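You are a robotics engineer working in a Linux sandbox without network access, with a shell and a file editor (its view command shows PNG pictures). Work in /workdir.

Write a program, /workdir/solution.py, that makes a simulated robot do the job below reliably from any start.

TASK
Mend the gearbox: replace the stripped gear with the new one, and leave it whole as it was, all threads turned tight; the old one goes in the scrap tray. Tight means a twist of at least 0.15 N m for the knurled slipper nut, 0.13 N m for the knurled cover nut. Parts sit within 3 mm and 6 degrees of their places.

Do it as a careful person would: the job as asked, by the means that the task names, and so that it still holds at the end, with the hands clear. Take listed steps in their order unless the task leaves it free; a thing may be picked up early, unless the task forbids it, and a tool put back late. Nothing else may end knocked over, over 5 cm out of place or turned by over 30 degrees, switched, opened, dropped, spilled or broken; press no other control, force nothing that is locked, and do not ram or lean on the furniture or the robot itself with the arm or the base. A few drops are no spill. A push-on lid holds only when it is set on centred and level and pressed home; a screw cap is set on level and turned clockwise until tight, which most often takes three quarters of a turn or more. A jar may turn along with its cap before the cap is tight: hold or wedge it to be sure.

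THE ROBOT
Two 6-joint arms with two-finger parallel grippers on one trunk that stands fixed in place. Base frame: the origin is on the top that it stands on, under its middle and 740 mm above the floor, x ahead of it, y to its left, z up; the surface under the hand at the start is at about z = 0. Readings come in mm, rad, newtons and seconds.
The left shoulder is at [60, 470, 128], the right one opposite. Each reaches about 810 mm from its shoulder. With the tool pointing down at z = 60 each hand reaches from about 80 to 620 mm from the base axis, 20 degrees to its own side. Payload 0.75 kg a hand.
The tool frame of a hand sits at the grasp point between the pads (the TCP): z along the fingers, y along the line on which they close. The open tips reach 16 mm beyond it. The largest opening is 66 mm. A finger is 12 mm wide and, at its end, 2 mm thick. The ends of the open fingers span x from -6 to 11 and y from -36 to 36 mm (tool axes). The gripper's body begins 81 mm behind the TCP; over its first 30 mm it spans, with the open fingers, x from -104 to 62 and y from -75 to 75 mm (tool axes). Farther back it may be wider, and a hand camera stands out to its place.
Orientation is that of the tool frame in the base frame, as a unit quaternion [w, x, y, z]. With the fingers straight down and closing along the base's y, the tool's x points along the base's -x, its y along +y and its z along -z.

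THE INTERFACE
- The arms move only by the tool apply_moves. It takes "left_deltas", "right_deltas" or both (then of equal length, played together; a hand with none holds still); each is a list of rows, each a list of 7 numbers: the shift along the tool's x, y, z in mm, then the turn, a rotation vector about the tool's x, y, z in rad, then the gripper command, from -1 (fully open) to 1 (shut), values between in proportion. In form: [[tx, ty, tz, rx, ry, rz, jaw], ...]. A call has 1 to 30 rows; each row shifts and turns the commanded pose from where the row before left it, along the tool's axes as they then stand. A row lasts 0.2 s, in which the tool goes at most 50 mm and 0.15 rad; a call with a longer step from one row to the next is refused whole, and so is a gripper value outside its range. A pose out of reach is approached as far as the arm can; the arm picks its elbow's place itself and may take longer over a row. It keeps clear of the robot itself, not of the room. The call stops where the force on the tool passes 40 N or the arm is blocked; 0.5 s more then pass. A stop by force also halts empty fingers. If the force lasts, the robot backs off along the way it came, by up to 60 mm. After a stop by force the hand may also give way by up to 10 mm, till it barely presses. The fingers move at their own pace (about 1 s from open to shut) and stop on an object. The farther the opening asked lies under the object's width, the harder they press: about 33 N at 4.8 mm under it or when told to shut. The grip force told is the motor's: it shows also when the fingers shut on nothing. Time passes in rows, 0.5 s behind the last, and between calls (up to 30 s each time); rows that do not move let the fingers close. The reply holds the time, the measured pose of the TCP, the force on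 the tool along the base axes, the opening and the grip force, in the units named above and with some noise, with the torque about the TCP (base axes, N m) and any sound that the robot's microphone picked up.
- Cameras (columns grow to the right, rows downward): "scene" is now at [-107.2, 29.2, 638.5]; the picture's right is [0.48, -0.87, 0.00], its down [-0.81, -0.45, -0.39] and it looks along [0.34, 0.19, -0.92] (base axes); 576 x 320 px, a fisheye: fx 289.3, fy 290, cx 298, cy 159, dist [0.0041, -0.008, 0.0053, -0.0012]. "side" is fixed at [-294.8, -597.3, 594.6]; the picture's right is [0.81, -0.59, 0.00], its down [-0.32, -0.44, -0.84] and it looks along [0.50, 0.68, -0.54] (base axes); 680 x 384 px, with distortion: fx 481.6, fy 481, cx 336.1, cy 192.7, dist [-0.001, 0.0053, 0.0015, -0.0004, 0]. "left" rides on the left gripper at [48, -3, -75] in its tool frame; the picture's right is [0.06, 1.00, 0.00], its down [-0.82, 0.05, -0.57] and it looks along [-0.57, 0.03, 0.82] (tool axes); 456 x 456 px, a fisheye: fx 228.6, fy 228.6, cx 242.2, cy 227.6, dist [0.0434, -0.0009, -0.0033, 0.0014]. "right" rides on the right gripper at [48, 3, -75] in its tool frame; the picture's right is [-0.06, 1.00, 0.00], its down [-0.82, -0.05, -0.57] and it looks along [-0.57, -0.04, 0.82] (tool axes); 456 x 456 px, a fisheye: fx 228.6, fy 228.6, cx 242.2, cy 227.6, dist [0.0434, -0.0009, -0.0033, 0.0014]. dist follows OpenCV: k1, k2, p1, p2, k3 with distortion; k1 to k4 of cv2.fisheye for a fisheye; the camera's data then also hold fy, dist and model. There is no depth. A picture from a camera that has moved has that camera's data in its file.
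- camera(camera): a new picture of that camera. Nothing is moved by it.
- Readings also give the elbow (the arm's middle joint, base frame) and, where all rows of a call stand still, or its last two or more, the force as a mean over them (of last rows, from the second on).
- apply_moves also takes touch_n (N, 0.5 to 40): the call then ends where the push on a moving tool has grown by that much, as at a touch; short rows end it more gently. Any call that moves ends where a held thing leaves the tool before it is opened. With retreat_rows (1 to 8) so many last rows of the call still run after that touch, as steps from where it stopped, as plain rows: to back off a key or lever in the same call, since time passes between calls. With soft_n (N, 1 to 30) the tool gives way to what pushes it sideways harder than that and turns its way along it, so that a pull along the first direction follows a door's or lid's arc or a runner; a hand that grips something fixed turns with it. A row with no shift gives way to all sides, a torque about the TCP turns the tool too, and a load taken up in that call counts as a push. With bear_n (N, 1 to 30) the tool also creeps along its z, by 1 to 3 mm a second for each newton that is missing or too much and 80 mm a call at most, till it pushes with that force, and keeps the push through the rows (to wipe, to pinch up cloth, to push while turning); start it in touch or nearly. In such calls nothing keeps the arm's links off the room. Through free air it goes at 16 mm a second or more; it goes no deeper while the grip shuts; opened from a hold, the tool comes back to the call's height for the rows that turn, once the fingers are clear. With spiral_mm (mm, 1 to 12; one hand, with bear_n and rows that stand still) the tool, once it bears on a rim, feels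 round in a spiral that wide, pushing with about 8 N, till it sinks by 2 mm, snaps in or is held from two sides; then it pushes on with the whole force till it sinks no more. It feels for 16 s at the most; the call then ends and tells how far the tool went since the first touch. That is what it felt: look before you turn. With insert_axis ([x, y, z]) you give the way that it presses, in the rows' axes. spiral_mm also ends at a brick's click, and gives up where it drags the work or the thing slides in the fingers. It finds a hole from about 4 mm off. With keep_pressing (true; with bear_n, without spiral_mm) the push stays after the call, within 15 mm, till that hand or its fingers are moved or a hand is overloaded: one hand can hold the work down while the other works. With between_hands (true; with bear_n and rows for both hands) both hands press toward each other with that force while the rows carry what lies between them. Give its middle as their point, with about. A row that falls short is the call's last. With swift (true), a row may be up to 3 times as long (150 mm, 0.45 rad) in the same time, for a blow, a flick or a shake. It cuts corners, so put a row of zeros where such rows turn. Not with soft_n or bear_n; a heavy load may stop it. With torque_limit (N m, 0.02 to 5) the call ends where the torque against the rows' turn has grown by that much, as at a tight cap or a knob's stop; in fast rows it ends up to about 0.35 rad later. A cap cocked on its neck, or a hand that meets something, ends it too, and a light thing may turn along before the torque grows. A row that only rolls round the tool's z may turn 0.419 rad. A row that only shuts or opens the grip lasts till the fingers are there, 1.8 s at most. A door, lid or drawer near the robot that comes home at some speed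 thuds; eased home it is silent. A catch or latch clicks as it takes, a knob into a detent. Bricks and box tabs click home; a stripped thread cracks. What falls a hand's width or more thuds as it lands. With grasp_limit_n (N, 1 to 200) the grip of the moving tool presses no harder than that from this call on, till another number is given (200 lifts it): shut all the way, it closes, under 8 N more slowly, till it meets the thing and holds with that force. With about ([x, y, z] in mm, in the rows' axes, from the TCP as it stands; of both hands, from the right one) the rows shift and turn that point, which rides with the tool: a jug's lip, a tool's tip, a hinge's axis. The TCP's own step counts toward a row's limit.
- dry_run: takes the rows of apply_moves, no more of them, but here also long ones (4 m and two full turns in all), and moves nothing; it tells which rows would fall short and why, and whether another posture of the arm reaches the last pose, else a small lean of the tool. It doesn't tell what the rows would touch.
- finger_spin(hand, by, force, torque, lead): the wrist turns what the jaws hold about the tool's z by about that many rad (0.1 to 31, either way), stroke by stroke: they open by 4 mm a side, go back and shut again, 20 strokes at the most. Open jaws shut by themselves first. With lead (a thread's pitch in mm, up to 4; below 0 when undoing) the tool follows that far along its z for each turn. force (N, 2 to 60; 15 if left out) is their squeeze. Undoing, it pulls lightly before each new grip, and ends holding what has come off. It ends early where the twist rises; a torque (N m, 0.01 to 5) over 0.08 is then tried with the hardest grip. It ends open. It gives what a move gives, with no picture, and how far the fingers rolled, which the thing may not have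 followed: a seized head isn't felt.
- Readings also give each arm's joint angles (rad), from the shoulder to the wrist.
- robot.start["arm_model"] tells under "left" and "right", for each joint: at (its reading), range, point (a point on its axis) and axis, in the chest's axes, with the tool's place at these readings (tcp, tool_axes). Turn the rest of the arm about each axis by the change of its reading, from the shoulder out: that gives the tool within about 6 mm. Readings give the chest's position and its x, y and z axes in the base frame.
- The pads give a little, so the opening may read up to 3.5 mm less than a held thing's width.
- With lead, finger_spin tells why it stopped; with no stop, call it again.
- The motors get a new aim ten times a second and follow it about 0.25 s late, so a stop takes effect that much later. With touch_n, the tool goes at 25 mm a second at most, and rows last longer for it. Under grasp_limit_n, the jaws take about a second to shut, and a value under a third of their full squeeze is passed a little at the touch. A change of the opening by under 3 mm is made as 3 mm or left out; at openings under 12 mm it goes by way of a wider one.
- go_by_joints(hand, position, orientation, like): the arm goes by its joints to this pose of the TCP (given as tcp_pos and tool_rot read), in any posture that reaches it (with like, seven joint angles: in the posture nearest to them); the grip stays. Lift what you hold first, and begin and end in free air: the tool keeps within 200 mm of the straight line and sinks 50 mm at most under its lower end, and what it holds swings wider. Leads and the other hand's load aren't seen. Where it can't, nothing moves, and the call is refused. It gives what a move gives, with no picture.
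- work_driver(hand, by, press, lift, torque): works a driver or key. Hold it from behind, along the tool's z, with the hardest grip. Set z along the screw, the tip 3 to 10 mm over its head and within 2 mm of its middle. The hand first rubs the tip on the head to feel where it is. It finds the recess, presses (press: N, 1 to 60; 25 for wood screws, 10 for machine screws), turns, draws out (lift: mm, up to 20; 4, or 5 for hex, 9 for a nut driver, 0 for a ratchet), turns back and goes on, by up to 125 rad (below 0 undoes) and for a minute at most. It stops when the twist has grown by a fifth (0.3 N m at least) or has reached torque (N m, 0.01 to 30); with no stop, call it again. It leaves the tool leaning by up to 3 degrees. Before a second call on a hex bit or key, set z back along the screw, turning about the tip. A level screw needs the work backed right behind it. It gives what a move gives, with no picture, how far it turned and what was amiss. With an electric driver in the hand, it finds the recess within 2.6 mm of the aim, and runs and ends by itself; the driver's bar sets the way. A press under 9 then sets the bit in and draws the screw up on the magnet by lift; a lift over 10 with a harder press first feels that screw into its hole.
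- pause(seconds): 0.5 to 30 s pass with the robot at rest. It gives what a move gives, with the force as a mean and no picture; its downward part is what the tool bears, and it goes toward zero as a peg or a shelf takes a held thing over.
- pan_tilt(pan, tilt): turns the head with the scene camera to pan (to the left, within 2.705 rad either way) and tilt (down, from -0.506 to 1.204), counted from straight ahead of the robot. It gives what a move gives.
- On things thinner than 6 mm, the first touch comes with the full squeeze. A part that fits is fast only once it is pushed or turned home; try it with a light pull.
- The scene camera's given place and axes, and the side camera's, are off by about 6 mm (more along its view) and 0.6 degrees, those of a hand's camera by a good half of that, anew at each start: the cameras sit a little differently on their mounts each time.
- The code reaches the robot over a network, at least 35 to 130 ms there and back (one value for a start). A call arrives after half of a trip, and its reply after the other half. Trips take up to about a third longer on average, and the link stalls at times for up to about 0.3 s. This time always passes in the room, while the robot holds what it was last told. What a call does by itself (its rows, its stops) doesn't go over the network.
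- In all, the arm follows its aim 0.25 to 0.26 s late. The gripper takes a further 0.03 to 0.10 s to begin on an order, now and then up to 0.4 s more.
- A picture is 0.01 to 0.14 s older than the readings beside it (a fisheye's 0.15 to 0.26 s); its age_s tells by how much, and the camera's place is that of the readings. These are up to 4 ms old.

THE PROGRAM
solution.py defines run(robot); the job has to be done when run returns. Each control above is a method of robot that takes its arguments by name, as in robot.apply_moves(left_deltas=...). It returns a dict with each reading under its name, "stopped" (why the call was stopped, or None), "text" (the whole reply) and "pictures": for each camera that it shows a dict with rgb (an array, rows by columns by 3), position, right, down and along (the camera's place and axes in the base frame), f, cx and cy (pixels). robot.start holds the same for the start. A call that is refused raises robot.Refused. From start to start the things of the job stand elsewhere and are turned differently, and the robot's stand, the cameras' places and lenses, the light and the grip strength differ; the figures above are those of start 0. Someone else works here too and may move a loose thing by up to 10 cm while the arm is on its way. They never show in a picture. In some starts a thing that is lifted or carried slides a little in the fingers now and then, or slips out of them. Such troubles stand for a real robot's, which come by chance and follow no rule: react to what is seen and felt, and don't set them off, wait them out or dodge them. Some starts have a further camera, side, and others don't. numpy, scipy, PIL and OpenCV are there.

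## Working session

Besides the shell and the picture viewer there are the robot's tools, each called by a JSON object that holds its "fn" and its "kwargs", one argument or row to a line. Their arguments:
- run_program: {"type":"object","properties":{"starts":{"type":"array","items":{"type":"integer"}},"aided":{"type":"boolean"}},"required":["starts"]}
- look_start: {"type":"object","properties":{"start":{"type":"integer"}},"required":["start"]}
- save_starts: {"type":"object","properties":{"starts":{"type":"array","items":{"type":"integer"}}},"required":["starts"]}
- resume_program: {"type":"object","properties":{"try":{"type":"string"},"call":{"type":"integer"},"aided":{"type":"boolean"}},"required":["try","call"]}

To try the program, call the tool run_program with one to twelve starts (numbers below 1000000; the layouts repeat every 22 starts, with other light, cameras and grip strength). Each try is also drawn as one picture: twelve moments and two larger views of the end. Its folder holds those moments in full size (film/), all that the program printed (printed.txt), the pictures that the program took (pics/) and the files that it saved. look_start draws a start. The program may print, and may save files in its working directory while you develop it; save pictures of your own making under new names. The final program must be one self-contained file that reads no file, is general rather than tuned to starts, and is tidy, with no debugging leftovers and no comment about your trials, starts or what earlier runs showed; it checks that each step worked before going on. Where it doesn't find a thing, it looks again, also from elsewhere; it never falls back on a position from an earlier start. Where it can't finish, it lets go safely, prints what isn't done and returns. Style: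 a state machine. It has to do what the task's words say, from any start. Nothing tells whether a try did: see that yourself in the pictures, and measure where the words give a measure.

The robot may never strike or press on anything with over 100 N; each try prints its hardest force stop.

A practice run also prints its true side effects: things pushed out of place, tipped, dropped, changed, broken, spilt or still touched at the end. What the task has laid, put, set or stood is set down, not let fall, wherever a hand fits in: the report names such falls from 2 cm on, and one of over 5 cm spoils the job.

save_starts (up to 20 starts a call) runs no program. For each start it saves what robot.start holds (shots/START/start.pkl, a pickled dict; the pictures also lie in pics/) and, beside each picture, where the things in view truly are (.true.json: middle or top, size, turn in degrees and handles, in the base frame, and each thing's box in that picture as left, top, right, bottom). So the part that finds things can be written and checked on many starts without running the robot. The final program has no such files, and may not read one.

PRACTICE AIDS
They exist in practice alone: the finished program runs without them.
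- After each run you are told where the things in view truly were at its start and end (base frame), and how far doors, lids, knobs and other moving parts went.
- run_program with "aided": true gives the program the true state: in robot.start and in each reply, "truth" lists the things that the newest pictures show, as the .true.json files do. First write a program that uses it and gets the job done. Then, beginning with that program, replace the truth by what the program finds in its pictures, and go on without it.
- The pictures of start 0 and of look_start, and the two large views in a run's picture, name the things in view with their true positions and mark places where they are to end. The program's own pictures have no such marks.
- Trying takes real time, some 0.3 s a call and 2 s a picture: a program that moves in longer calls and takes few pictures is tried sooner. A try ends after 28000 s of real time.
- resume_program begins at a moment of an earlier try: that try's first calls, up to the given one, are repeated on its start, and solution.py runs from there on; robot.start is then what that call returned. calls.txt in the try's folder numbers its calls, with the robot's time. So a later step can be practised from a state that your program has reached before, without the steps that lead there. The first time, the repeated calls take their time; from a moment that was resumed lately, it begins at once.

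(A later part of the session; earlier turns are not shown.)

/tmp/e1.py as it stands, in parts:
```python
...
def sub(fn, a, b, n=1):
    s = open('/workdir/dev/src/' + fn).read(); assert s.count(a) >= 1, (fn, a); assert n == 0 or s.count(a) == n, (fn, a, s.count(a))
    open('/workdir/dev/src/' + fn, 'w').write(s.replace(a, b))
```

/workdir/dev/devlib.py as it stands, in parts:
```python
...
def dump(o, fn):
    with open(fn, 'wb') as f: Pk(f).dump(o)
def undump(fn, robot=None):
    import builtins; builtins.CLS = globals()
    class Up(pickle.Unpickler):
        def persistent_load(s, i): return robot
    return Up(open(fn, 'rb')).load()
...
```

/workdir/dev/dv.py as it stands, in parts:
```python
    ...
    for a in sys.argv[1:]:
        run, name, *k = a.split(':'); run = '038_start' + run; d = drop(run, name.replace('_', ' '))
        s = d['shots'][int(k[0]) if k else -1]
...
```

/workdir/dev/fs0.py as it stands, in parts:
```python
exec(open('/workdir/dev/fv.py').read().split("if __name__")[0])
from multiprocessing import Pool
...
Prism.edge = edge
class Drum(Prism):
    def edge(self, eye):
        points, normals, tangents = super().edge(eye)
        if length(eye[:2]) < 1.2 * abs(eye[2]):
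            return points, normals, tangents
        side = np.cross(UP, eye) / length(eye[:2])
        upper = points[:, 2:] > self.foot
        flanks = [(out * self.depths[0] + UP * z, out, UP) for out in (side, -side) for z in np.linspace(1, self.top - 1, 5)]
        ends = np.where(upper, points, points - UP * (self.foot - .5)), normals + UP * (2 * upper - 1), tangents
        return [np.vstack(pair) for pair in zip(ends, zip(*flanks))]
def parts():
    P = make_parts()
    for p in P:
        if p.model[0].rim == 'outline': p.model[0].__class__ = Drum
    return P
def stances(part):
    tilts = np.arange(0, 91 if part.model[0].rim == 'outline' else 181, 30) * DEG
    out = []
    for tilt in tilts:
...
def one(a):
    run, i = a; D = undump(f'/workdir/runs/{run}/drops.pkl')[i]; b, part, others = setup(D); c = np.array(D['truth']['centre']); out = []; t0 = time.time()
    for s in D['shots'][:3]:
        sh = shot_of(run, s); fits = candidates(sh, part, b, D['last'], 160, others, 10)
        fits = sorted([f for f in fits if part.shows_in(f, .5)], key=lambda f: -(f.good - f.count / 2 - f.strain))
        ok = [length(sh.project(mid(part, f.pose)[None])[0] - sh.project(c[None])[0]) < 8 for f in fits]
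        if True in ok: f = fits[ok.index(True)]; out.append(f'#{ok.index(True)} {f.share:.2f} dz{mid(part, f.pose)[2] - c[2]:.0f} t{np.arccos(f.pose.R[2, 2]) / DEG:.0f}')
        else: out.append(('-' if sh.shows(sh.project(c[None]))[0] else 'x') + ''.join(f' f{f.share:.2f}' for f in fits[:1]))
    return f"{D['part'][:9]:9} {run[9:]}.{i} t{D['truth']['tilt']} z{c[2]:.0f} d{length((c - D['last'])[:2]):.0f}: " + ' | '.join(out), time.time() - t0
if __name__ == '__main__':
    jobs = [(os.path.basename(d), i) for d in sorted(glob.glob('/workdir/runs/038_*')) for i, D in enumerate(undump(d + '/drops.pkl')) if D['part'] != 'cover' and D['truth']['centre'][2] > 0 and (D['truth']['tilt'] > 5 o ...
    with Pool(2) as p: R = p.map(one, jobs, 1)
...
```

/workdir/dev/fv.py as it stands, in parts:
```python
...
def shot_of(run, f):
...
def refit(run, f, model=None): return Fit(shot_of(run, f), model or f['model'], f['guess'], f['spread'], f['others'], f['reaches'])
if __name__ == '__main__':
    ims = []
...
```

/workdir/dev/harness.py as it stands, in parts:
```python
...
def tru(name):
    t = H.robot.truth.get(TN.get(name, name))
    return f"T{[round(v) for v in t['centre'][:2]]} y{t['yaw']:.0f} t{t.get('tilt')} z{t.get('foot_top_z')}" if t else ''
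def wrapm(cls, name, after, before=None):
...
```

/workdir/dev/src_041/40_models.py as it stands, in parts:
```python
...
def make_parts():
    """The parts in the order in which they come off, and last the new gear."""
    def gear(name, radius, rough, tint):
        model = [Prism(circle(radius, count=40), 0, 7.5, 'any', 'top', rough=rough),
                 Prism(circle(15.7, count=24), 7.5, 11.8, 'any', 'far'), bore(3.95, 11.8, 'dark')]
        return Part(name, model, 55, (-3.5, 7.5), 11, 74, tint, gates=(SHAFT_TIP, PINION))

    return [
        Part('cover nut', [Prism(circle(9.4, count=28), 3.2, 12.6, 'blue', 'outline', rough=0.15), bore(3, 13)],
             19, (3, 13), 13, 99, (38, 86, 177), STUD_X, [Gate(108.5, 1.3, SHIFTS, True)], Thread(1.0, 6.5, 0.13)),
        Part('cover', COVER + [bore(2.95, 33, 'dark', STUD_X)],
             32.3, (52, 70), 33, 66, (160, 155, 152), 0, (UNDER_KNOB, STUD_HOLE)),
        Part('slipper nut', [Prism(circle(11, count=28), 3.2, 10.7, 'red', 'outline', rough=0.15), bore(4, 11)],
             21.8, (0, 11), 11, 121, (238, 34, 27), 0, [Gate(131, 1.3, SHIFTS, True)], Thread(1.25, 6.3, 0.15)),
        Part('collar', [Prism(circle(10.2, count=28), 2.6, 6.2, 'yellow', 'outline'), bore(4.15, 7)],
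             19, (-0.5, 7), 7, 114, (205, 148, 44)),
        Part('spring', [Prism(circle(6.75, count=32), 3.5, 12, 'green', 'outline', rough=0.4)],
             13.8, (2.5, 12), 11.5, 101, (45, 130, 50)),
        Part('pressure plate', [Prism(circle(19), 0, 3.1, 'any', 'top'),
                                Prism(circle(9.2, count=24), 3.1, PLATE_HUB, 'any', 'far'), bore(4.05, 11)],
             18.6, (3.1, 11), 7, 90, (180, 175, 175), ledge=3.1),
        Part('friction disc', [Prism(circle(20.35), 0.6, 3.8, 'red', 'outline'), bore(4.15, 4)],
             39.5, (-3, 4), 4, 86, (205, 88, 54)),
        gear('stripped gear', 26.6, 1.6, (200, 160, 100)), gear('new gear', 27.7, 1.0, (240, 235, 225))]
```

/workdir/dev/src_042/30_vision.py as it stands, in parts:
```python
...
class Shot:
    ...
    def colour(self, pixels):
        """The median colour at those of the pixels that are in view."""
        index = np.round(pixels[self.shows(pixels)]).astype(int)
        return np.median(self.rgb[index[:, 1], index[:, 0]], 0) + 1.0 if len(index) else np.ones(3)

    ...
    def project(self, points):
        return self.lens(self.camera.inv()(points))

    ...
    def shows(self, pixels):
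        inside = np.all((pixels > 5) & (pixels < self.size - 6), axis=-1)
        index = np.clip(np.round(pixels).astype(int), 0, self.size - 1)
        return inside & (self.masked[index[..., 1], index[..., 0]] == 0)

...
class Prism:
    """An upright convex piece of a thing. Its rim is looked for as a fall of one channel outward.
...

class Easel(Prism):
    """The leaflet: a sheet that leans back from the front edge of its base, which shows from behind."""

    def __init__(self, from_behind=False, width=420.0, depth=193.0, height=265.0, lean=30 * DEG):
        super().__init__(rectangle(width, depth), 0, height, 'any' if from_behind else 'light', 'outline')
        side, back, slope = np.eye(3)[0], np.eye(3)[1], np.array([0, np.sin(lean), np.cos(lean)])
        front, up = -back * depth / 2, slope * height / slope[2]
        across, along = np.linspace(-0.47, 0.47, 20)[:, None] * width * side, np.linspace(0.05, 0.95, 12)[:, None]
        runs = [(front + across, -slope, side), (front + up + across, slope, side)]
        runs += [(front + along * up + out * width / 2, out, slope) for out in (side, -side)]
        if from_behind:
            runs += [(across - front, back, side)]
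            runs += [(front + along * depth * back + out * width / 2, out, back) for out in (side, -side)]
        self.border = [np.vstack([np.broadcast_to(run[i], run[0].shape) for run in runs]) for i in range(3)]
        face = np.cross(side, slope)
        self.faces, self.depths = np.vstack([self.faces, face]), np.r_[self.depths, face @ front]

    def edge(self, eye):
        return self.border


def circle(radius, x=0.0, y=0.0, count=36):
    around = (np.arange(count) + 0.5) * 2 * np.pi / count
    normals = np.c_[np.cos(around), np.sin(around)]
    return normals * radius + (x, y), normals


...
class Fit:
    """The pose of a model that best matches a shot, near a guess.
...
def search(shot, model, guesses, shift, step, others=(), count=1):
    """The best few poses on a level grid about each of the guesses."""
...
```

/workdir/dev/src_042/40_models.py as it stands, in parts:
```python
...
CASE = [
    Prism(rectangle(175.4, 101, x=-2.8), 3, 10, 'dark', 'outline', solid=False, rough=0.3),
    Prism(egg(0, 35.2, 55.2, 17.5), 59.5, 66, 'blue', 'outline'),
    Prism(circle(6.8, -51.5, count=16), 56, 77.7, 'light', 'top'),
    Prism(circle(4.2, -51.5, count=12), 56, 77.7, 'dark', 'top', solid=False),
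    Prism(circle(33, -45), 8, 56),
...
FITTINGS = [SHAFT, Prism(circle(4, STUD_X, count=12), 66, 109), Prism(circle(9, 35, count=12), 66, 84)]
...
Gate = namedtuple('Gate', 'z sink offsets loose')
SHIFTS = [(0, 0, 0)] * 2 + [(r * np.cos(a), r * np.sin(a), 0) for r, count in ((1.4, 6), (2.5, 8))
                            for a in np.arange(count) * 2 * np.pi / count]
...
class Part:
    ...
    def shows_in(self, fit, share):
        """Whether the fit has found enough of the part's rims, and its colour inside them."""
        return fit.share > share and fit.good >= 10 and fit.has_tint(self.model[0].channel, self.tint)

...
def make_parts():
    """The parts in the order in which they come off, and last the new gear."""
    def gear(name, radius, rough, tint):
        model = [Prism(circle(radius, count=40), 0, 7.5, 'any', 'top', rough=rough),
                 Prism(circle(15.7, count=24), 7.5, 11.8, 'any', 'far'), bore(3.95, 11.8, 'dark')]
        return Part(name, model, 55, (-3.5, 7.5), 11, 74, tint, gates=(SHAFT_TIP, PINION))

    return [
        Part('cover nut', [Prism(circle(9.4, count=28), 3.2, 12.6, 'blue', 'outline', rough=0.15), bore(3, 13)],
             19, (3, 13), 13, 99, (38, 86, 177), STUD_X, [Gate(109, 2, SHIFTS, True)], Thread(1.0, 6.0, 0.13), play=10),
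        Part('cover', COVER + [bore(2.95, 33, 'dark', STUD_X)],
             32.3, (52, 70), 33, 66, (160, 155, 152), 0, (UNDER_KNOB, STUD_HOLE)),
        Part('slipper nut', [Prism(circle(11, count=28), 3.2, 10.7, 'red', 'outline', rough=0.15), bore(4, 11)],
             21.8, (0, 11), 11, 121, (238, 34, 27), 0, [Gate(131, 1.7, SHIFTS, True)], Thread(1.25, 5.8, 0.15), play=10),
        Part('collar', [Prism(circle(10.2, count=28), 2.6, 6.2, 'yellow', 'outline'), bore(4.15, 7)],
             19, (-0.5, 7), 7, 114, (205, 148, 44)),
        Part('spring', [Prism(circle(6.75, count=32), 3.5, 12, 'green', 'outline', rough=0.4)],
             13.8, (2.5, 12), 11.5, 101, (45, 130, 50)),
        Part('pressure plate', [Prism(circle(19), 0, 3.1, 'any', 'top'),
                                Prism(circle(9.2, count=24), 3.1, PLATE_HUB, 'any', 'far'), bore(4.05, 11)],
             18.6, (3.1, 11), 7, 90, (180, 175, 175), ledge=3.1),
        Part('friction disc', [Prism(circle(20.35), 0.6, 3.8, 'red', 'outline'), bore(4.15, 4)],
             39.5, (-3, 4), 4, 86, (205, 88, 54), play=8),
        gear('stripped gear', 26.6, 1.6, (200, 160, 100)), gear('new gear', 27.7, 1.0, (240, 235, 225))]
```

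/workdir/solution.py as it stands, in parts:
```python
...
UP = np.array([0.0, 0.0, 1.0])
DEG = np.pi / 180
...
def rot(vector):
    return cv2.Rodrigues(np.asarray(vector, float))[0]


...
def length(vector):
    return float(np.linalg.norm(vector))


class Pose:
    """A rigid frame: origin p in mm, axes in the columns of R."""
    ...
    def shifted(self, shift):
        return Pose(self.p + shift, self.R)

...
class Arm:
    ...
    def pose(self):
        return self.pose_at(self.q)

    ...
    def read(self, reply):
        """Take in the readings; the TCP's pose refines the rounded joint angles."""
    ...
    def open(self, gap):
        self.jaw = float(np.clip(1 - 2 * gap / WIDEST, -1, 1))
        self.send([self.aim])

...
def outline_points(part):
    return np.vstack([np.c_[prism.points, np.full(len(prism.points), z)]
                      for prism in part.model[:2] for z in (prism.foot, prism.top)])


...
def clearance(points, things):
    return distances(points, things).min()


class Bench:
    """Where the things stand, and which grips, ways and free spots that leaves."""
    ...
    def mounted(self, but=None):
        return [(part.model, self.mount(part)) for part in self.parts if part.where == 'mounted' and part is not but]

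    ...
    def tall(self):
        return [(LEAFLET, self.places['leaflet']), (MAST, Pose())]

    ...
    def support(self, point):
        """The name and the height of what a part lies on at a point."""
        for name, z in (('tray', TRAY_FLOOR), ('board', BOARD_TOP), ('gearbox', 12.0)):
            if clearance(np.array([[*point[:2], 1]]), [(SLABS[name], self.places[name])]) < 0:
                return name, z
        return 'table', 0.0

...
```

```bash
cd /workdir/dev; export OMP_NUM_THREADS=1
python - <<'E'
exec(open('/tmp/e1.py').read().split("\nsub(")[0])
sub('40_models.py', "Gate(131, 1.7, SHIFTS, True)", "Gate(131, 1.3, SHIFTS, True)")
E
./build.sh devlib.py harness.py; rm -rf src_043; cp -r src src_043; cp /workdir/solution.py /tmp/sol_043.py
cat lib.py; python - <<'E'
exec(open('/tmp/e1.py').read().split("\nsub(")[0])
sub('30_vision.py', '''class Easel(Prism):''', '''class Drum(Prism):
    """A round piece that is known by its colour. It may lie on its side, and shows its flanks then."""

    def __init__(self, radius, foot, top, channel, rough=0.0, count=28):
        super().__init__(circle(radius, count=count), foot, top, channel, 'outline', rough=rough)

    def edge(self, eye):
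        points, normals, tangents = super().edge(eye)
        if length(eye[:2]) < 1.5 * eye[2]:
            return points, normals, tangents
        side, upper = np.cross(UP, eye) / length(eye[:2]), points[:, 2:] > self.foot
        ends = np.where(upper, points, points * (1, 1, 0)), normals + UP * (2 * upper - 1), tangents
        flanks = [(out * self.depths[0] + UP * z, out, UP) for out in (side, -side)
                  for z in np.linspace(1, self.top - 1, 5)]
        return [np.vstack(pair) for pair in zip(ends, zip(*flanks))]


class Easel(Prism):''')
sub('40_models.py', "Prism(circle(9.4, count=28), 3.2, 12.6, 'blue', 'outline', rough=0.15)", "Drum(9.4, 3.2, 12.6, 'blue', 0.15)")
sub('40_models.py', "Prism(circle(11, count=28), 3.2, 10.7, 'red', 'outline', rough=0.15)", "Drum(11, 3.2, 10.7, 'red', 0.15)")
sub('40_models.py', "Prism(circle(10.2, count=28), 2.6, 6.2, 'yellow', 'outline')", "Drum(10.2, 2.6, 6.2, 'yellow')")
sub('40_models.py', "Prism(circle(6.75, count=32), 3.5, 12, 'green', 'outline', rough=0.4)", "Drum(6.75, 3.5, 12, 'green', 0.4, 32)")
E
cat > fs1.py <<'E'
exec(open('/workdir/dev/fv.py').read().split("if __name__")[0])
def stances(part):
    out = []
    for tilt, count in ((0, 1), (25, 6), (50, 8), (75, 10))[:4 if part.radius < 15 else 3]:
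        for yaw in np.arange(count) * 2 * np.pi / count:
            axes = rot(UP * yaw) @ rot((0, tilt * DEG, 0)); points = outline_points(part) @ axes.T
            out.append(Pose([*-points.mean(0)[:2], -min(0, points[:, 2].min())], axes))
    return out
def candidates(shot, part, bench, near, span, others, count):
    cells = near[:2] + np.mgrid[-span:span + 1:40, -span:span + 1:40].reshape(2, -1).T
    floors = [(x, y, bench.support((x, y))[1]) for x, y in cells]
    floors += [(x, y, z) for x, y in cells for z in (30, 66, 86, 100, 120, 138) if clearance(np.array([[x, y, z - 15]]), bench.top) < 30]
    floors = np.array(floors); floors = floors[shot.shows(shot.project(floors))]
    S = stances(part)
    found = search(shot, part.model, [s.shifted(f) for f in floors for s in S], 20, 2.5, count=count)
    fits = [Fit(shot, part.model, g, [4, 4, 6, .2, .2, .2], others) for g in found]
    return [Fit(shot, part.model, f.pose, [4, 4, 6, .2, .2, .2], others) for f in fits]
def setup(D):
    P = make_parts(); b = Bench([], P); b.places = D['places']
    for p in P:
        p.where = 'mounted' if p.name in D['mounted'] else 'loose' if p.name in D['loose'] else 'lost'; p.pose = D['loose'].get(p.name)
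    part = next(p for p in P if p.name == D['part']); part.where = 'lost'
    b.top = [(CASE[1:] + FITTINGS, b.places['gearbox'])] + b.mounted()
    return b, part, b.top + b.tall() + [(p.model, p.pose) for p in P if p.where == 'loose']
def mid(part, pose): return pose(UP * max(m.top for m in part.model) / 2)
def one(run, i, views=3):
    D = undump(f'/workdir/runs/{run}/drops.pkl')[i]; b, part, others = setup(D); c = np.array(D['truth']['centre']); out = []; t0 = time.time(); keep = []
    for s in D['shots'][:views]:
        sh = shot_of(run, s); fits = candidates(sh, part, b, D['last'], 160, others, 14)
        fits = sorted([f for f in fits if part.shows_in(f, .5)], key=lambda f: -(f.good - f.count / 2 - f.strain))
        ok = [length(sh.project(mid(part, f.pose)[None])[0] - sh.project(c[None])[0]) < 8 for f in fits]
        keep.append([dict(pose=f.pose, good=f.good, count=f.count, strain=f.strain, ok=o) for f, o in zip(fits, ok)])
        if True in ok: f = fits[ok.index(True)]; out.append(f'#{ok.index(True)} {f.share:.2f} dz{mid(part, f.pose)[2] - c[2]:.0f} t{np.arccos(f.pose.R[2, 2]) / DEG:.0f}')
        else: out.append(('-' if sh.shows(sh.project(c[None]))[0] else 'x') + ''.join(f' f{f.share:.2f}' for f in fits[:1]))
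    print(f"{D['part'][:9]:9} {run[9:]}.{i} t{D['truth']['tilt']} z{c[2]:.0f} d{length((c - D['last'])[:2]):.0f}: " + ' | '.join(out), f'{time.time() - t0:.0f}s', flush=True)
    return keep
if __name__ == '__main__':
    if sys.argv[1:]:
        for a in sys.argv[1:]: one('038_start' + a.split('.')[0], int(a.split('.')[1]), 1)
    else:
        jobs = [(not (5 < D['truth']['tilt'] < 175 or D['truth']['foot_top_z'][0] > 14), os.path.basename(d), i) for d in sorted(glob.glob('/workdir/runs/038_*')) for i, D in enumerate(undump(d + '/drops.pkl')) if D['part'] != 'cover' and D['truth']['centre'][2] > 0]
        R = {}
        for _, run, i in sorted(jobs): R[run, i] = one(run, i); dump(R, '/tmp/fs1.pkl')
E
timeout 200 python fs1.py 48.0 78.6 2>&1 | tail
```

```text
import glob
_g = globals()
for _f in sorted(glob.glob('/workdir/dev/src/*.py')) + ['/workdir/dev/devlib.py']: exec(compile(open(_f).read(), _f, 'exec'), _g)
cover nut 48.0 t90 z10 d40: #0 0.64 dz-5 t75 3s
friction  78.6 t19 z9 d47: #0 0.94 dz-4 t22 2s
```

```bash
cd /workdir/dev; export OMP_NUM_THREADS=1; cmp /tmp/sol_043.py /workdir/solution.py && echo same; nohup python fs1.py > /tmp/fs1.out 2>&1 &
sleep 2; echo started
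```

```text
same
started
```

{"fn": "run_program", "kwargs": {
  "starts": [179,181,182,184,185,187,189,191,192,193,194,195],
  "aided": true
}}

```text
start 179: the program ran to its end; ended at 1418 s after 742 calls; force stops 0; side effects: none; picture: runs/043_start179/film.png
truly, at the start (base frame, mm): gearbox case middle [182.0, 32.0, 65.0], turned -101.0 degrees; new gear middle [115.0, 300.0, 12.0], turned -89.0 degrees; clutch cover middle [178.0, 10.0, 102.0], turned -101.0 degrees; knurled cover nut middle [171.0, -26.0, 105.0], turned -101.0 degrees; scrap tray top [135.0, -229.0, 4.0], turned -112.0 degrees; leaflet middle [361.0, -29.0, 133.0], turned -89.0 degrees; ribbed board middle [116.0, 252.0, 7.0], turned -89.0 degrees; scrap tray middle [135.0, -229.0, 14.0], turned -112.0 degrees; sensor plug middle [235.0, 485.0, 6.0], turned 90.0 degrees; sensor lead middle [338.0, 506.0, 3.0]
truly, at the end (base frame, mm): gearbox case middle [182.0, 32.0, 65.0], turned -101.0 degrees; new gear middle [182.0, 29.0, 80.0], turned -102.0 degrees; clutch cover middle [178.0, 11.0, 102.0], turned -101.0 degrees; knurled slipper nut middle [182.0, 29.0, 126.0], turned 141.0 degrees; knurled cover nut middle [171.0, -26.0, 105.0], turned -22.0 degrees; stripped gear middle [137.0, -228.0, 10.0], turned 73.0 degrees; scrap tray top [139.0, -225.0, 4.0], turned -112.0 degrees; sensor plug middle [235.0, 485.0, 6.0], turned 90.0 degrees; sensor lead middle [338.0, 506.0, 3.0]; sensor plug middle [235.0, 527.0, 6.0], turned 90.0 degrees; blue phase plug middle [232.0, 571.0, 6.0], turned 90.0 degrees; scrap tray middle [139.0, -225.0, 14.0], turned -112.0 degrees; blue phase lead middle [338.0, 592.0, 3.0]; ribbed board middle [115.0, 251.0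, 7.0], turned -89.0 degrees; blue phase plug middle [232.0, 613.0, 6.0], turned 90.0 degrees; leaflet middle [361.0, -29.0, 133.0], turned -89.0 degrees
The gear is replaced, both nuts are tight and the old gear lies in the scrap tray.
END 742 calls 1418 s, cpu 27 ['sli 0.27', 'cov 0.26']

start 181: the program ran to its end; ended at 1498 s after 844 calls; force stops 0; side effects: none; picture: runs/043_start181/film.png
truly, at the start (base frame, mm): gearbox case middle [390.0, -72.0, 65.0], turned 114.0 degrees; new gear middle [403.0, -373.0, 12.0], turned 94.0 degrees; clutch cover middle [381.0, -52.0, 102.0], turned 114.0 degrees; knurled cover nut middle [366.0, -18.0, 105.0], turned 114.0 degrees; scrap tray top [362.0, 215.0, 4.0], turned 77.0 degrees; leaflet middle [173.0, -110.0, 133.0], turned 88.0 degrees; scrap tray middle [362.0, 215.0, 14.0], turned 77.0 degrees; ribbed board middle [400.0, -325.0, 7.0], turned 94.0 degrees
truly, at the end (base frame, mm): gearbox case middle [387.0, -72.0, 65.0], turned 116.0 degrees; new gear middle [386.0, -69.0, 80.0], turned -166.0 degrees; clutch cover middle [377.0, -53.0, 102.0], turned 116.0 degrees; knurled cover nut middle [361.0, -19.0, 105.0], turned -44.0 degrees; stripped gear middle [360.0, 217.0, 10.0], turned 156.0 degrees; scrap tray top [361.0, 211.0, 4.0], turned 77.0 degrees; ribbed board middle [399.0, -325.0, 7.0], turned 93.0 degrees; scrap tray middle [361.0, 211.0, 14.0], turned 77.0 degrees; sensor plug middle [265.0, -585.0, 6.0], turned -90.0 degrees; leaflet middle [173.0, -110.0, 133.0], turned 88.0 degrees; sensor plug middle [265.0, -627.0, 6.0], turned -90.0 degrees; sensor lead middle [162.0, -606.0, 3.0]; blue phase plug middle [268.0, -671.0, 6.0], turned -90.0 degrees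; blue phase plug middle [268.0, -713.0, 6.0], turned -90.0 degrees; blue phase lead middle [162.0, -692.0, 3.0]
take off (stripped gear): stopped in row 8 (left hand): the held thing left the tool; the commanded pose is now the measured one
The gear is replaced, both nuts are tight and the old gear lies in the scrap tray.
END 844 calls 1498 s, cpu 31 ['sli 0.26', 'cov 0.20']

start 182: the program ran to its end; ended at 1676 s after 943 calls; force stops 0; side effects: none; picture: runs/043_start182/film.png
truly, at the start (base frame, mm): gearbox case middle [181.0, 71.0, 65.0], turned -122.0 degrees; new gear middle [183.0, 331.0, 12.0], turned -90.0 degrees; clutch cover middle [169.0, 53.0, 102.0], turned -122.0 degrees; knurled cover nut middle [149.0, 21.0, 105.0], turned -122.0 degrees; scrap tray top [199.0, -212.0, 4.0], turned -92.0 degrees; leaflet middle [421.0, 94.0, 133.0], turned -95.0 degrees; scrap tray middle [199.0, -212.0, 14.0], turned -92.0 degrees; ribbed board middle [183.0, 283.0, 7.0], turned -90.0 degrees; sensor plug middle [284.0, 535.0, 6.0], turned 90.0 degrees; sensor lead middle [388.0, 556.0, 3.0]; sensor plug middle [284.0, 577.0, 6.0], turned 90.0 degrees; blue phase plug middle [282.0, 621.0, 6.0], turned 90.0 degrees
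truly, at the end (base frame, mm): gearbox case middle [178.0, 72.0, 65.0], turned -125.0 degrees; new gear middle [176.0, 70.0, 80.0], turned -167.0 degrees; clutch cover middle [165.0, 55.0, 102.0], turned -125.0 degrees; knurled cover nut middle [144.0, 24.0, 105.0], turned -61.0 degrees; stripped gear middle [200.0, -207.0, 10.0], turned 139.0 degrees; scrap tray top [198.0, -207.0, 4.0], turned -93.0 degrees; sensor plug middle [284.0, 535.0, 6.0], turned 90.0 degrees; ribbed board middle [183.0, 283.0, 7.0], turned -90.0 degrees; sensor plug middle [284.0, 577.0, 6.0], turned 90.0 degrees; sensor lead middle [388.0, 556.0, 3.0]; scrap tray middle [198.0, -207.0, 14.0], turned -93.0 degrees; blue phase plug middle [282.0, 621.0, 6.0], turned 90.0 degrees; leaflet middle [421.0, 94.0, 133.0], turned -95.0 degrees; blue phase lead middle [388.0, 643.0, 3.0]; blue phase plug middle [282.0, 663.0, 6.0], turned 90.0 degrees
The gear is replaced, both nuts are tight and the old gear lies in the scrap tray.
END 943 calls 1676 s, cpu 44 ['sli 0.26', 'cov 0.26']

start 184: the program ran to its end; ended at 2223 s after 1246 calls; force stops 0; side effects: none; picture: runs/043_start184/film.png
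truly, at the start (base frame, mm): gearbox case middle [161.0, 13.0, 65.0], turned -108.0 degrees; new gear middle [139.0, 329.0, 12.0], turned -81.0 degrees; clutch cover middle [154.0, -8.0, 102.0], turned -108.0 degrees; knurled cover nut middle [142.0, -43.0, 105.0], turned -108.0 degrees; scrap tray top [161.0, -203.0, 4.0], turned -80.0 degrees; leaflet middle [421.0, 96.0, 133.0], turned -103.0 degrees; scrap tray middle [161.0, -203.0, 14.0], turned -80.0 degrees; ribbed board middle [146.0, 282.0, 7.0], turned -81.0 degrees
truly, at the end (base frame, mm): gearbox case middle [161.0, 13.0, 65.0], turned -108.0 degrees; new gear middle [160.0, 11.0, 80.0], turned -172.0 degrees; friction disc middle [160.0, 10.0, 88.0], turned 160.0 degrees; slipper spring middle [159.0, 10.0, 107.0], turned -112.0 degrees; clutch cover middle [153.0, -7.0, 102.0], turned -108.0 degrees; knurled slipper nut middle [160.0, 10.0, 126.0], turned -66.0 degrees; knurled cover nut middle [142.0, -43.0, 105.0], turned -85.0 degrees; stripped gear middle [163.0, -198.0, 10.0], turned 83.0 degrees; scrap tray top [160.0, -198.0, 4.0], turned -81.0 degrees; sensor plug middle [284.0, 535.0, 6.0], turned 90.0 degrees; ribbed board middle [146.0, 281.0, 7.0], turned -81.0 degrees; sensor plug middle [284.0, 577.0, 6.0], turned 90.0 degrees; sensor lead middle [388.0, 556.0, 3.0]; scrap tray middle [160.0, -198.0, 14.0], turned -81.0 degrees; blue phase plug middle [282.0, 621.0, 6.0], turned 90.0 degrees; leaflet middle [421.0, 96.0, 133.0], turned -103.0 degrees
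The gear is replaced, both nuts are tight and the old gear lies in the scrap tray.
END 1246 calls 2223 s, cpu 37 ['sli 0.25', 'cov 0.26']

start 185: the program ran to its end; ended at 2793 s after 1569 calls; force stops 0; side effects: none; picture: runs/043_start185/film.png
truly, at the start (base frame, mm): gearbox case middle [146.0, 24.0, 65.0], turned -115.0 degrees; new gear middle [163.0, 321.0, 12.0], turned -92.0 degrees; clutch cover middle [137.0, 4.0, 102.0], turned -115.0 degrees; knurled cover nut middle [121.0, -29.0, 105.0], turned -115.0 degrees; scrap tray top [109.0, -202.0, 4.0], turned -104.0 degrees; leaflet middle [412.0, 59.0, 133.0], turned -98.0 degrees; ribbed board middle [162.0, 273.0, 7.0], turned -92.0 degrees; scrap tray middle [109.0, -202.0, 14.0], turned -104.0 degrees
truly, at the end (base frame, mm): gearbox case middle [146.0, 24.0, 65.0], turned -115.0 degrees; new gear middle [145.0, 21.0, 80.0], turned -179.0 degrees; friction disc middle [145.0, 21.0, 88.0], turned 80.0 degrees; pressure plate middle [145.0, 21.0, 95.0], turned -116.0 degrees; slipper spring middle [146.0, 22.0, 107.0], turned -118.0 degrees; spring collar middle [145.0, 21.0, 117.0], turned -120.0 degrees; clutch cover middle [138.0, 5.0, 102.0], turned -115.0 degrees; knurled slipper nut middle [145.0, 21.0, 126.0], turned -122.0 degrees; knurled cover nut middle [122.0, -30.0, 105.0], turned -107.0 degrees; stripped gear middle [109.0, -197.0, 10.0], turned -116.0 degrees; scrap tray top [108.0, -196.0, 4.0], turned -103.0 degrees; sensor plug middle [285.0, 535.0, 6.0], turned 90.0 degrees; ribbed board middle [161.0, 273.0, 7.0], turned -92.0 degrees; sensor plug middle [285.0, 577.0, 6.0], turned 90.0 degrees; sensor lead middle [388.0, 556.0, 3.0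]; blue phase plug middle [282.0, 621.0, 6.0], turned 90.0 degrees
The gear is replaced, both nuts are tight and the old gear lies in the scrap tray.
END 1569 calls 2793 s, cpu 36 ['sli 0.25', 'cov 0.22']

start 187: the program ran to its end; ended at 1889 s after 1040 calls; force stops 0; side effects: none; picture: runs/043_start187/film.png
truly, at the start (base frame, mm): gearbox case middle [383.0, -10.0, 65.0], turned 72.0 degrees; new gear middle [395.0, -380.0, 12.0], turned 86.0 degrees; clutch cover middle [390.0, 11.0, 102.0], turned 72.0 degrees; knurled cover nut middle [402.0, 46.0, 105.0], turned 72.0 degrees; scrap tray top [420.0, 199.0, 4.0], turned 74.0 degrees; leaflet middle [174.0, -138.0, 133.0], turned 89.0 degrees; scrap tray middle [420.0, 199.0, 14.0], turned 74.0 degrees; ribbed board middle [398.0, -332.0, 7.0], turned 86.0 degrees
truly, at the end (base frame, mm): gearbox case middle [382.0, -9.0, 65.0], turned 72.0 degrees; new gear middle [383.0, -7.0, 80.0], turned 143.0 degrees; clutch cover middle [390.0, 11.0, 102.0], turned 72.0 degrees; knurled cover nut middle [400.0, 47.0, 105.0], turned -19.0 degrees; stripped gear middle [417.0, 192.0, 10.0], turned 83.0 degrees; scrap tray top [418.0, 194.0, 4.0], turned 74.0 degrees; ribbed board middle [398.0, -332.0, 7.0], turned 86.0 degrees; sensor plug middle [265.0, -585.0, 6.0], turned -90.0 degrees; leaflet middle [173.0, -138.0, 133.0], turned 89.0 degrees; scrap tray middle [418.0, 194.0, 14.0], turned 74.0 degrees; sensor plug middle [265.0, -627.0, 6.0], turned -90.0 degrees; sensor lead middle [162.0, -606.0, 3.0]; blue phase plug middle [268.0, -671.0, 6.0], turned -90.0 degrees; blue phase plug middle [268.0, -713.0, 6.0], turned -90.0 degrees; blue phase lead middle [162.0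, -692.0, 3.0]
pick up (slipper nut): it is not where it was
screw on (cover nut): the gearbox is not where it was
The gear is replaced, both nuts are tight and the old gear lies in the scrap tray.
END 1040 calls 1889 s, cpu 39 ['sli 0.27', 'cov 0.25']

start 189: the program ran to its end; ended at 636 s after 406 calls; force stops 0; side effects: none; picture: runs/043_start189/film.png
truly, at the start (base frame, mm): gearbox case middle [427.0, -59.0, 65.0], turned 117.0 degrees; new gear middle [411.0, -364.0, 12.0], turned 95.0 degrees; clutch cover middle [417.0, -39.0, 102.0], turned 117.0 degrees; knurled cover nut middle [401.0, -6.0, 105.0], turned 117.0 degrees; scrap tray top [436.0, 178.0, 4.0], turned 120.0 degrees; leaflet middle [176.0, -67.0, 133.0], turned 94.0 degrees; scrap tray middle [436.0, 178.0, 14.0], turned 120.0 degrees; ribbed board middle [406.0, -316.0, 7.0], turned 95.0 degrees
truly, at the end (base frame, mm): gearbox case middle [424.0, -59.0, 65.0], turned 119.0 degrees; new gear middle [411.0, -364.0, 12.0], turned 95.0 degrees; clutch cover middle [412.0, -41.0, 102.0], turned 117.0 degrees; knurled cover nut middle [422.0, 73.0, 7.0], turned -90.0 degrees; scrap tray top [437.0, 178.0, 4.0], turned 120.0 degrees; ribbed board middle [406.0, -316.0, 7.0], turned 95.0 degrees; sensor plug middle [265.0, -585.0, 6.0], turned -90.0 degrees; sensor plug middle [265.0, -627.0, 6.0], turned -90.0 degrees; scrap tray middle [437.0, 178.0, 14.0], turned 120.0 degrees; sensor lead middle [161.0, -606.0, 3.0]; leaflet middle [176.0, -67.0, 133.0], turned 94.0 degrees; blue phase plug middle [268.0, -671.0, 6.0], turned -90.0 degrees; blue phase plug middle [268.0, -713.0, 6.0], turned -90.0 degrees; blue phase lead middle [162.0, -692.0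, 3.0]
unscrew (cover nut): the fingers are 0 mm apart on it
unscrew (cover nut): the fingers are 0 mm apart on it
unscrew (cover nut): the gearbox is not where it was
unscrew (cover nut): the fingers are 0 mm apart on it
unscrew (cover nut): the fingers are 0 mm apart on it
Not done: the stripped gear is not in the scrap tray.
Not done: the cover nut is not tight.
Not done: the new gear is not in place.
END 406 calls 636 s, cpu 25 []

start 191: the program ran to its end; ended at 1624 s after 904 calls; force stops 0; side effects: none; picture: runs/043_start191/film.png
truly, at the start (base frame, mm): gearbox case middle [175.0, 32.0, 65.0], turned -100.0 degrees; new gear middle [123.0, 292.0, 12.0], turned -89.0 degrees; clutch cover middle [171.0, 11.0, 102.0], turned -100.0 degrees; knurled cover nut middle [165.0, -26.0, 105.0], turned -100.0 degrees; scrap tray top [181.0, -259.0, 4.0], turned -87.0 degrees; leaflet middle [375.0, -37.0, 133.0], turned -84.0 degrees; scrap tray middle [181.0, -259.0, 14.0], turned -87.0 degrees; ribbed board middle [124.0, 244.0, 7.0], turned -89.0 degrees
truly, at the end (base frame, mm): gearbox case middle [175.0, 32.0, 65.0], turned -100.0 degrees; new gear middle [174.0, 30.0, 80.0], turned -88.0 degrees; clutch cover middle [171.0, 11.0, 102.0], turned -101.0 degrees; knurled cover nut middle [165.0, -26.0, 105.0], turned 14.0 degrees; stripped gear middle [180.0, -258.0, 10.0], turned -43.0 degrees; scrap tray top [180.0, -253.0, 4.0], turned -87.0 degrees; sensor plug middle [235.0, 485.0, 6.0], turned 90.0 degrees; sensor lead middle [338.0, 506.0, 3.0]; sensor plug middle [235.0, 527.0, 6.0], turned 90.0 degrees; scrap tray middle [180.0, -253.0, 14.0], turned -87.0 degrees; blue phase plug middle [232.0, 571.0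, 6.0], turned 90.0 degrees; blue phase lead middle [338.0, 592.0, 3.0]; ribbed board middle [123.0, 245.0, 7.0], turned -89.0 degrees; blue phase plug middle [232.0, 613.0, 6.0], turned 90.0 degrees; leaflet middle [375.0, -37.0, 133.0], turned -84.0 degrees
The gear is replaced, both nuts are tight and the old gear lies in the scrap tray.
END 904 calls 1624 s, cpu 37 ['sli 0.25', 'cov 0.27']

start 192: the program ran to its end; ended at 1461 s after 791 calls; force stops 0; side effects: none; picture: runs/043_start192/film.png
truly, at the start (base frame, mm): gearbox case middle [162.0, 63.0, 65.0], turned -68.0 degrees; new gear middle [179.0, 323.0, 12.0], turned -89.0 degrees; clutch cover middle [170.0, 43.0, 102.0], turned -68.0 degrees; knurled cover nut middle [184.0, 8.0, 105.0], turned -68.0 degrees; scrap tray top [141.0, -206.0, 4.0], turned -103.0 degrees; leaflet middle [423.0, 18.0, 133.0], turned -91.0 degrees; scrap tray middle [141.0, -206.0, 14.0], turned -103.0 degrees; ribbed board middle [179.0, 275.0, 7.0], turned -89.0 degrees
truly, at the end (base frame, mm): gearbox case middle [162.0, 63.0, 65.0], turned -68.0 degrees; new gear middle [163.0, 60.0, 80.0], turned -44.0 degrees; clutch cover middle [171.0, 42.0, 102.0], turned -69.0 degrees; knurled cover nut middle [184.0, 8.0, 105.0], turned 176.0 degrees; stripped gear middle [141.0, -204.0, 10.0], turned -45.0 degrees; scrap tray top [141.0, -201.0, 4.0], turned -103.0 degrees; sensor plug middle [284.0, 535.0, 6.0], turned 90.0 degrees; ribbed board middle [179.0, 274.0, 7.0], turned -89.0 degrees; sensor plug middle [284.0, 577.0, 6.0], turned 90.0 degrees; sensor lead middle [388.0, 556.0, 3.0]; blue phase plug middle [282.0, 621.0, 6.0], turned 90.0 degrees; scrap tray middle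 [141.0, -201.0, 14.0], turned -103.0 degrees; blue phase plug middle [282.0, 663.0, 6.0], turned 90.0 degrees; blue phase lead middle [388.0, 643.0, 3.0]; leaflet middle [423.0, 18.0, 133.0], turned -91.0 degrees
The gear is replaced, both nuts are tight and the old gear lies in the scrap tray.
END 791 calls 1461 s, cpu 25 ['sli 0.25', 'cov 0.21']

start 193: the program ran to its end; ended at 2112 s after 1149 calls; force stops 0; side effects: none; picture: runs/043_start193/film.png
truly, at the start (base frame, mm): gearbox case middle [146.0, 46.0, 65.0], turned -64.0 degrees; new gear middle [164.0, 317.0, 12.0], turned -92.0 degrees; clutch cover middle [156.0, 27.0, 102.0], turned -64.0 degrees; knurled cover nut middle [172.0, -7.0, 105.0], turned -64.0 degrees; scrap tray top [142.0, -224.0, 4.0], turned -112.0 degrees; leaflet middle [351.0, 111.0, 133.0], turned -91.0 degrees; ribbed board middle [162.0, 270.0, 7.0], turned -92.0 degrees; scrap tray middle [142.0, -224.0, 14.0], turned -112.0 degrees
truly, at the end (base frame, mm): gearbox case middle [151.0, 43.0, 65.0], turned -68.0 degrees; new gear middle [152.0, 40.0, 80.0], turned -43.0 degrees; friction disc middle [153.0, 40.0, 88.0], turned -68.0 degrees; pressure plate middle [153.0, 40.0, 95.0], turned 175.0 degrees; clutch cover middle [160.0, 23.0, 102.0], turned -69.0 degrees; knurled slipper nut middle [153.0, 40.0, 126.0], turned -61.0 degrees; knurled cover nut middle [174.0, -12.0, 105.0], turned -147.0 degrees; stripped gear middle [143.0, -223.0, 10.0], turned -79.0 degrees; scrap tray top [144.0, -219.0, 4.0], turned -112.0 degrees; sensor plug middle [284.0, 535.0, 6.0], turned 90.0 degrees; ribbed board middle [161.0, 270.0, 7.0], turned -92.0 degrees; sensor plug middle [284.0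, 577.0, 6.0], turned 90.0 degrees; sensor lead middle [388.0, 556.0, 3.0]; leaflet middle [351.0, 111.0, 133.0], turned -91.0 degrees; scrap tray middle [144.0, -219.0, 14.0], turned -112.0 degrees; blue phase plug middle [282.0, 621.0, 6.0], turned 90.0 degrees
unscrew (slipper nut): it is held fast
pick up (pressure plate): it is not where it was
put on (cover): it sticks on the shaft
The gear is replaced, both nuts are tight and the old gear lies in the scrap tray.
END 1149 calls 2112 s, cpu 43 ['sli 0.25', 'cov 0.21']

start 194: the program ran to its end; ended at 1806 s after 965 calls; force stops 0; side effects: none; picture: runs/043_start194/film.png
truly, at the start (base frame, mm): gearbox case middle [168.0, 18.0, 65.0], turned -63.0 degrees; new gear middle [182.0, 316.0, 12.0], turned -87.0 degrees; clutch cover middle [178.0, -1.0, 102.0], turned -63.0 degrees; knurled cover nut middle [195.0, -34.0, 105.0], turned -63.0 degrees; scrap tray top [165.0, -236.0, 4.0], turned -101.0 degrees; leaflet middle [419.0, 81.0, 133.0], turned -92.0 degrees; scrap tray middle [165.0, -236.0, 14.0], turned -101.0 degrees; ribbed board middle [184.0, 268.0, 7.0], turned -87.0 degrees
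truly, at the end (base frame, mm): gearbox case middle [167.0, 19.0, 65.0], turned -63.0 degrees; new gear middle [169.0, 16.0, 80.0], turned -38.0 degrees; clutch cover middle [178.0, -1.0, 102.0], turned -65.0 degrees; knurled cover nut middle [194.0, -34.0, 105.0], turned -164.0 degrees; stripped gear middle [164.0, -235.0, 10.0], turned -25.0 degrees; scrap tray top [165.0, -230.0, 4.0], turned -101.0 degrees; sensor plug middle [285.0, 535.0, 6.0], turned 90.0 degrees; ribbed board middle [184.0, 268.0, 7.0], turned -87.0 degrees; sensor plug middle [285.0, 577.0, 6.0], turned 90.0 degrees; scrap tray middle [165.0, -230.0, 14.0], turned -101.0 degrees; sensor lead middle [388.0, 556.0, 3.0]; blue phase plug middle [282.0, 621.0, 6.0], turned 90.0 degrees; leaflet middle [419.0, 81.0, 133.0], turned -92.0 degrees; blue phase lead middle [388.0, 642.0, 3.0]; blue phase plug middle [282.0, 663.0, 6.0], turned 90.0 degrees
take off (cover): stopped in row 16 (left hand): the held thing left the tool; the commanded pose is now the measured one
find (cover): the gearbox is not where it was
set down (cover): it is not where it was
put on (collar): it sits askew in the fingers
pick up (collar): it is not where it was
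put on (collar): it sits askew in the fingers
put on (slipper nut): it sits askew in the fingers
The gear is replaced, both nuts are tight and the old gear lies in the scrap tray.
END 965 calls 1806 s, cpu 68 ['sli 0.23', 'cov 0.26']

start 195: the program ran to its end; ended at 1582 s after 837 calls; force stops 0; side effects: none; picture: runs/043_start195/film.png
truly, at the start (base frame, mm): gearbox case middle [191.0, 9.0, 65.0], turned -123.0 degrees; new gear middle [181.0, 304.0, 12.0], turned -88.0 degrees; clutch cover middle [179.0, -10.0, 102.0], turned -123.0 degrees; knurled cover nut middle [159.0, -41.0, 105.0], turned -123.0 degrees; scrap tray top [145.0, -249.0, 4.0], turned -106.0 degrees; leaflet middle [429.0, 42.0, 133.0], turned -92.0 degrees; scrap tray middle [145.0, -249.0, 14.0], turned -106.0 degrees; ribbed board middle [183.0, 256.0, 7.0], turned -88.0 degrees
truly, at the end (base frame, mm): gearbox case middle [191.0, 9.0, 65.0], turned -123.0 degrees; new gear middle [189.0, 7.0, 80.0], turned -157.0 degrees; friction disc middle [189.0, 6.0, 88.0], turned -153.0 degrees; pressure plate middle [189.0, 7.0, 95.0], turned -140.0 degrees; clutch cover middle [178.0, -8.0, 102.0], turned -122.0 degrees; knurled slipper nut middle [189.0, 6.0, 126.0], turned 162.0 degrees; knurled cover nut middle [159.0, -41.0, 105.0], turned -67.0 degrees; stripped gear middle [142.0, -246.0, 10.0], turned 55.0 degrees; scrap tray top [145.0, -244.0, 4.0], turned -106.0 degrees; sensor plug middle [285.0, 535.0, 6.0], turned 90.0 degrees; ribbed board middle [184.0, 256.0, 7.0], turned -88.0 degrees; sensor plug middle [285.0, 577.0, 6.0], turned 90.0 degrees; scrap tray middle [145.0, -244.0, 14.0], turned -106.0 degrees; sensor lead middle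 [388.0, 556.0, 3.0]; blue phase plug middle [282.0, 621.0, 6.0], turned 90.0 degrees; blue phase plug middle [282.0, 663.0, 6.0], turned 90.0 degrees
The gear is replaced, both nuts are tight and the old gear lies in the scrap tray.
END 837 calls 1582 s, cpu 26 ['sli 0.28', 'cov 0.26']
```

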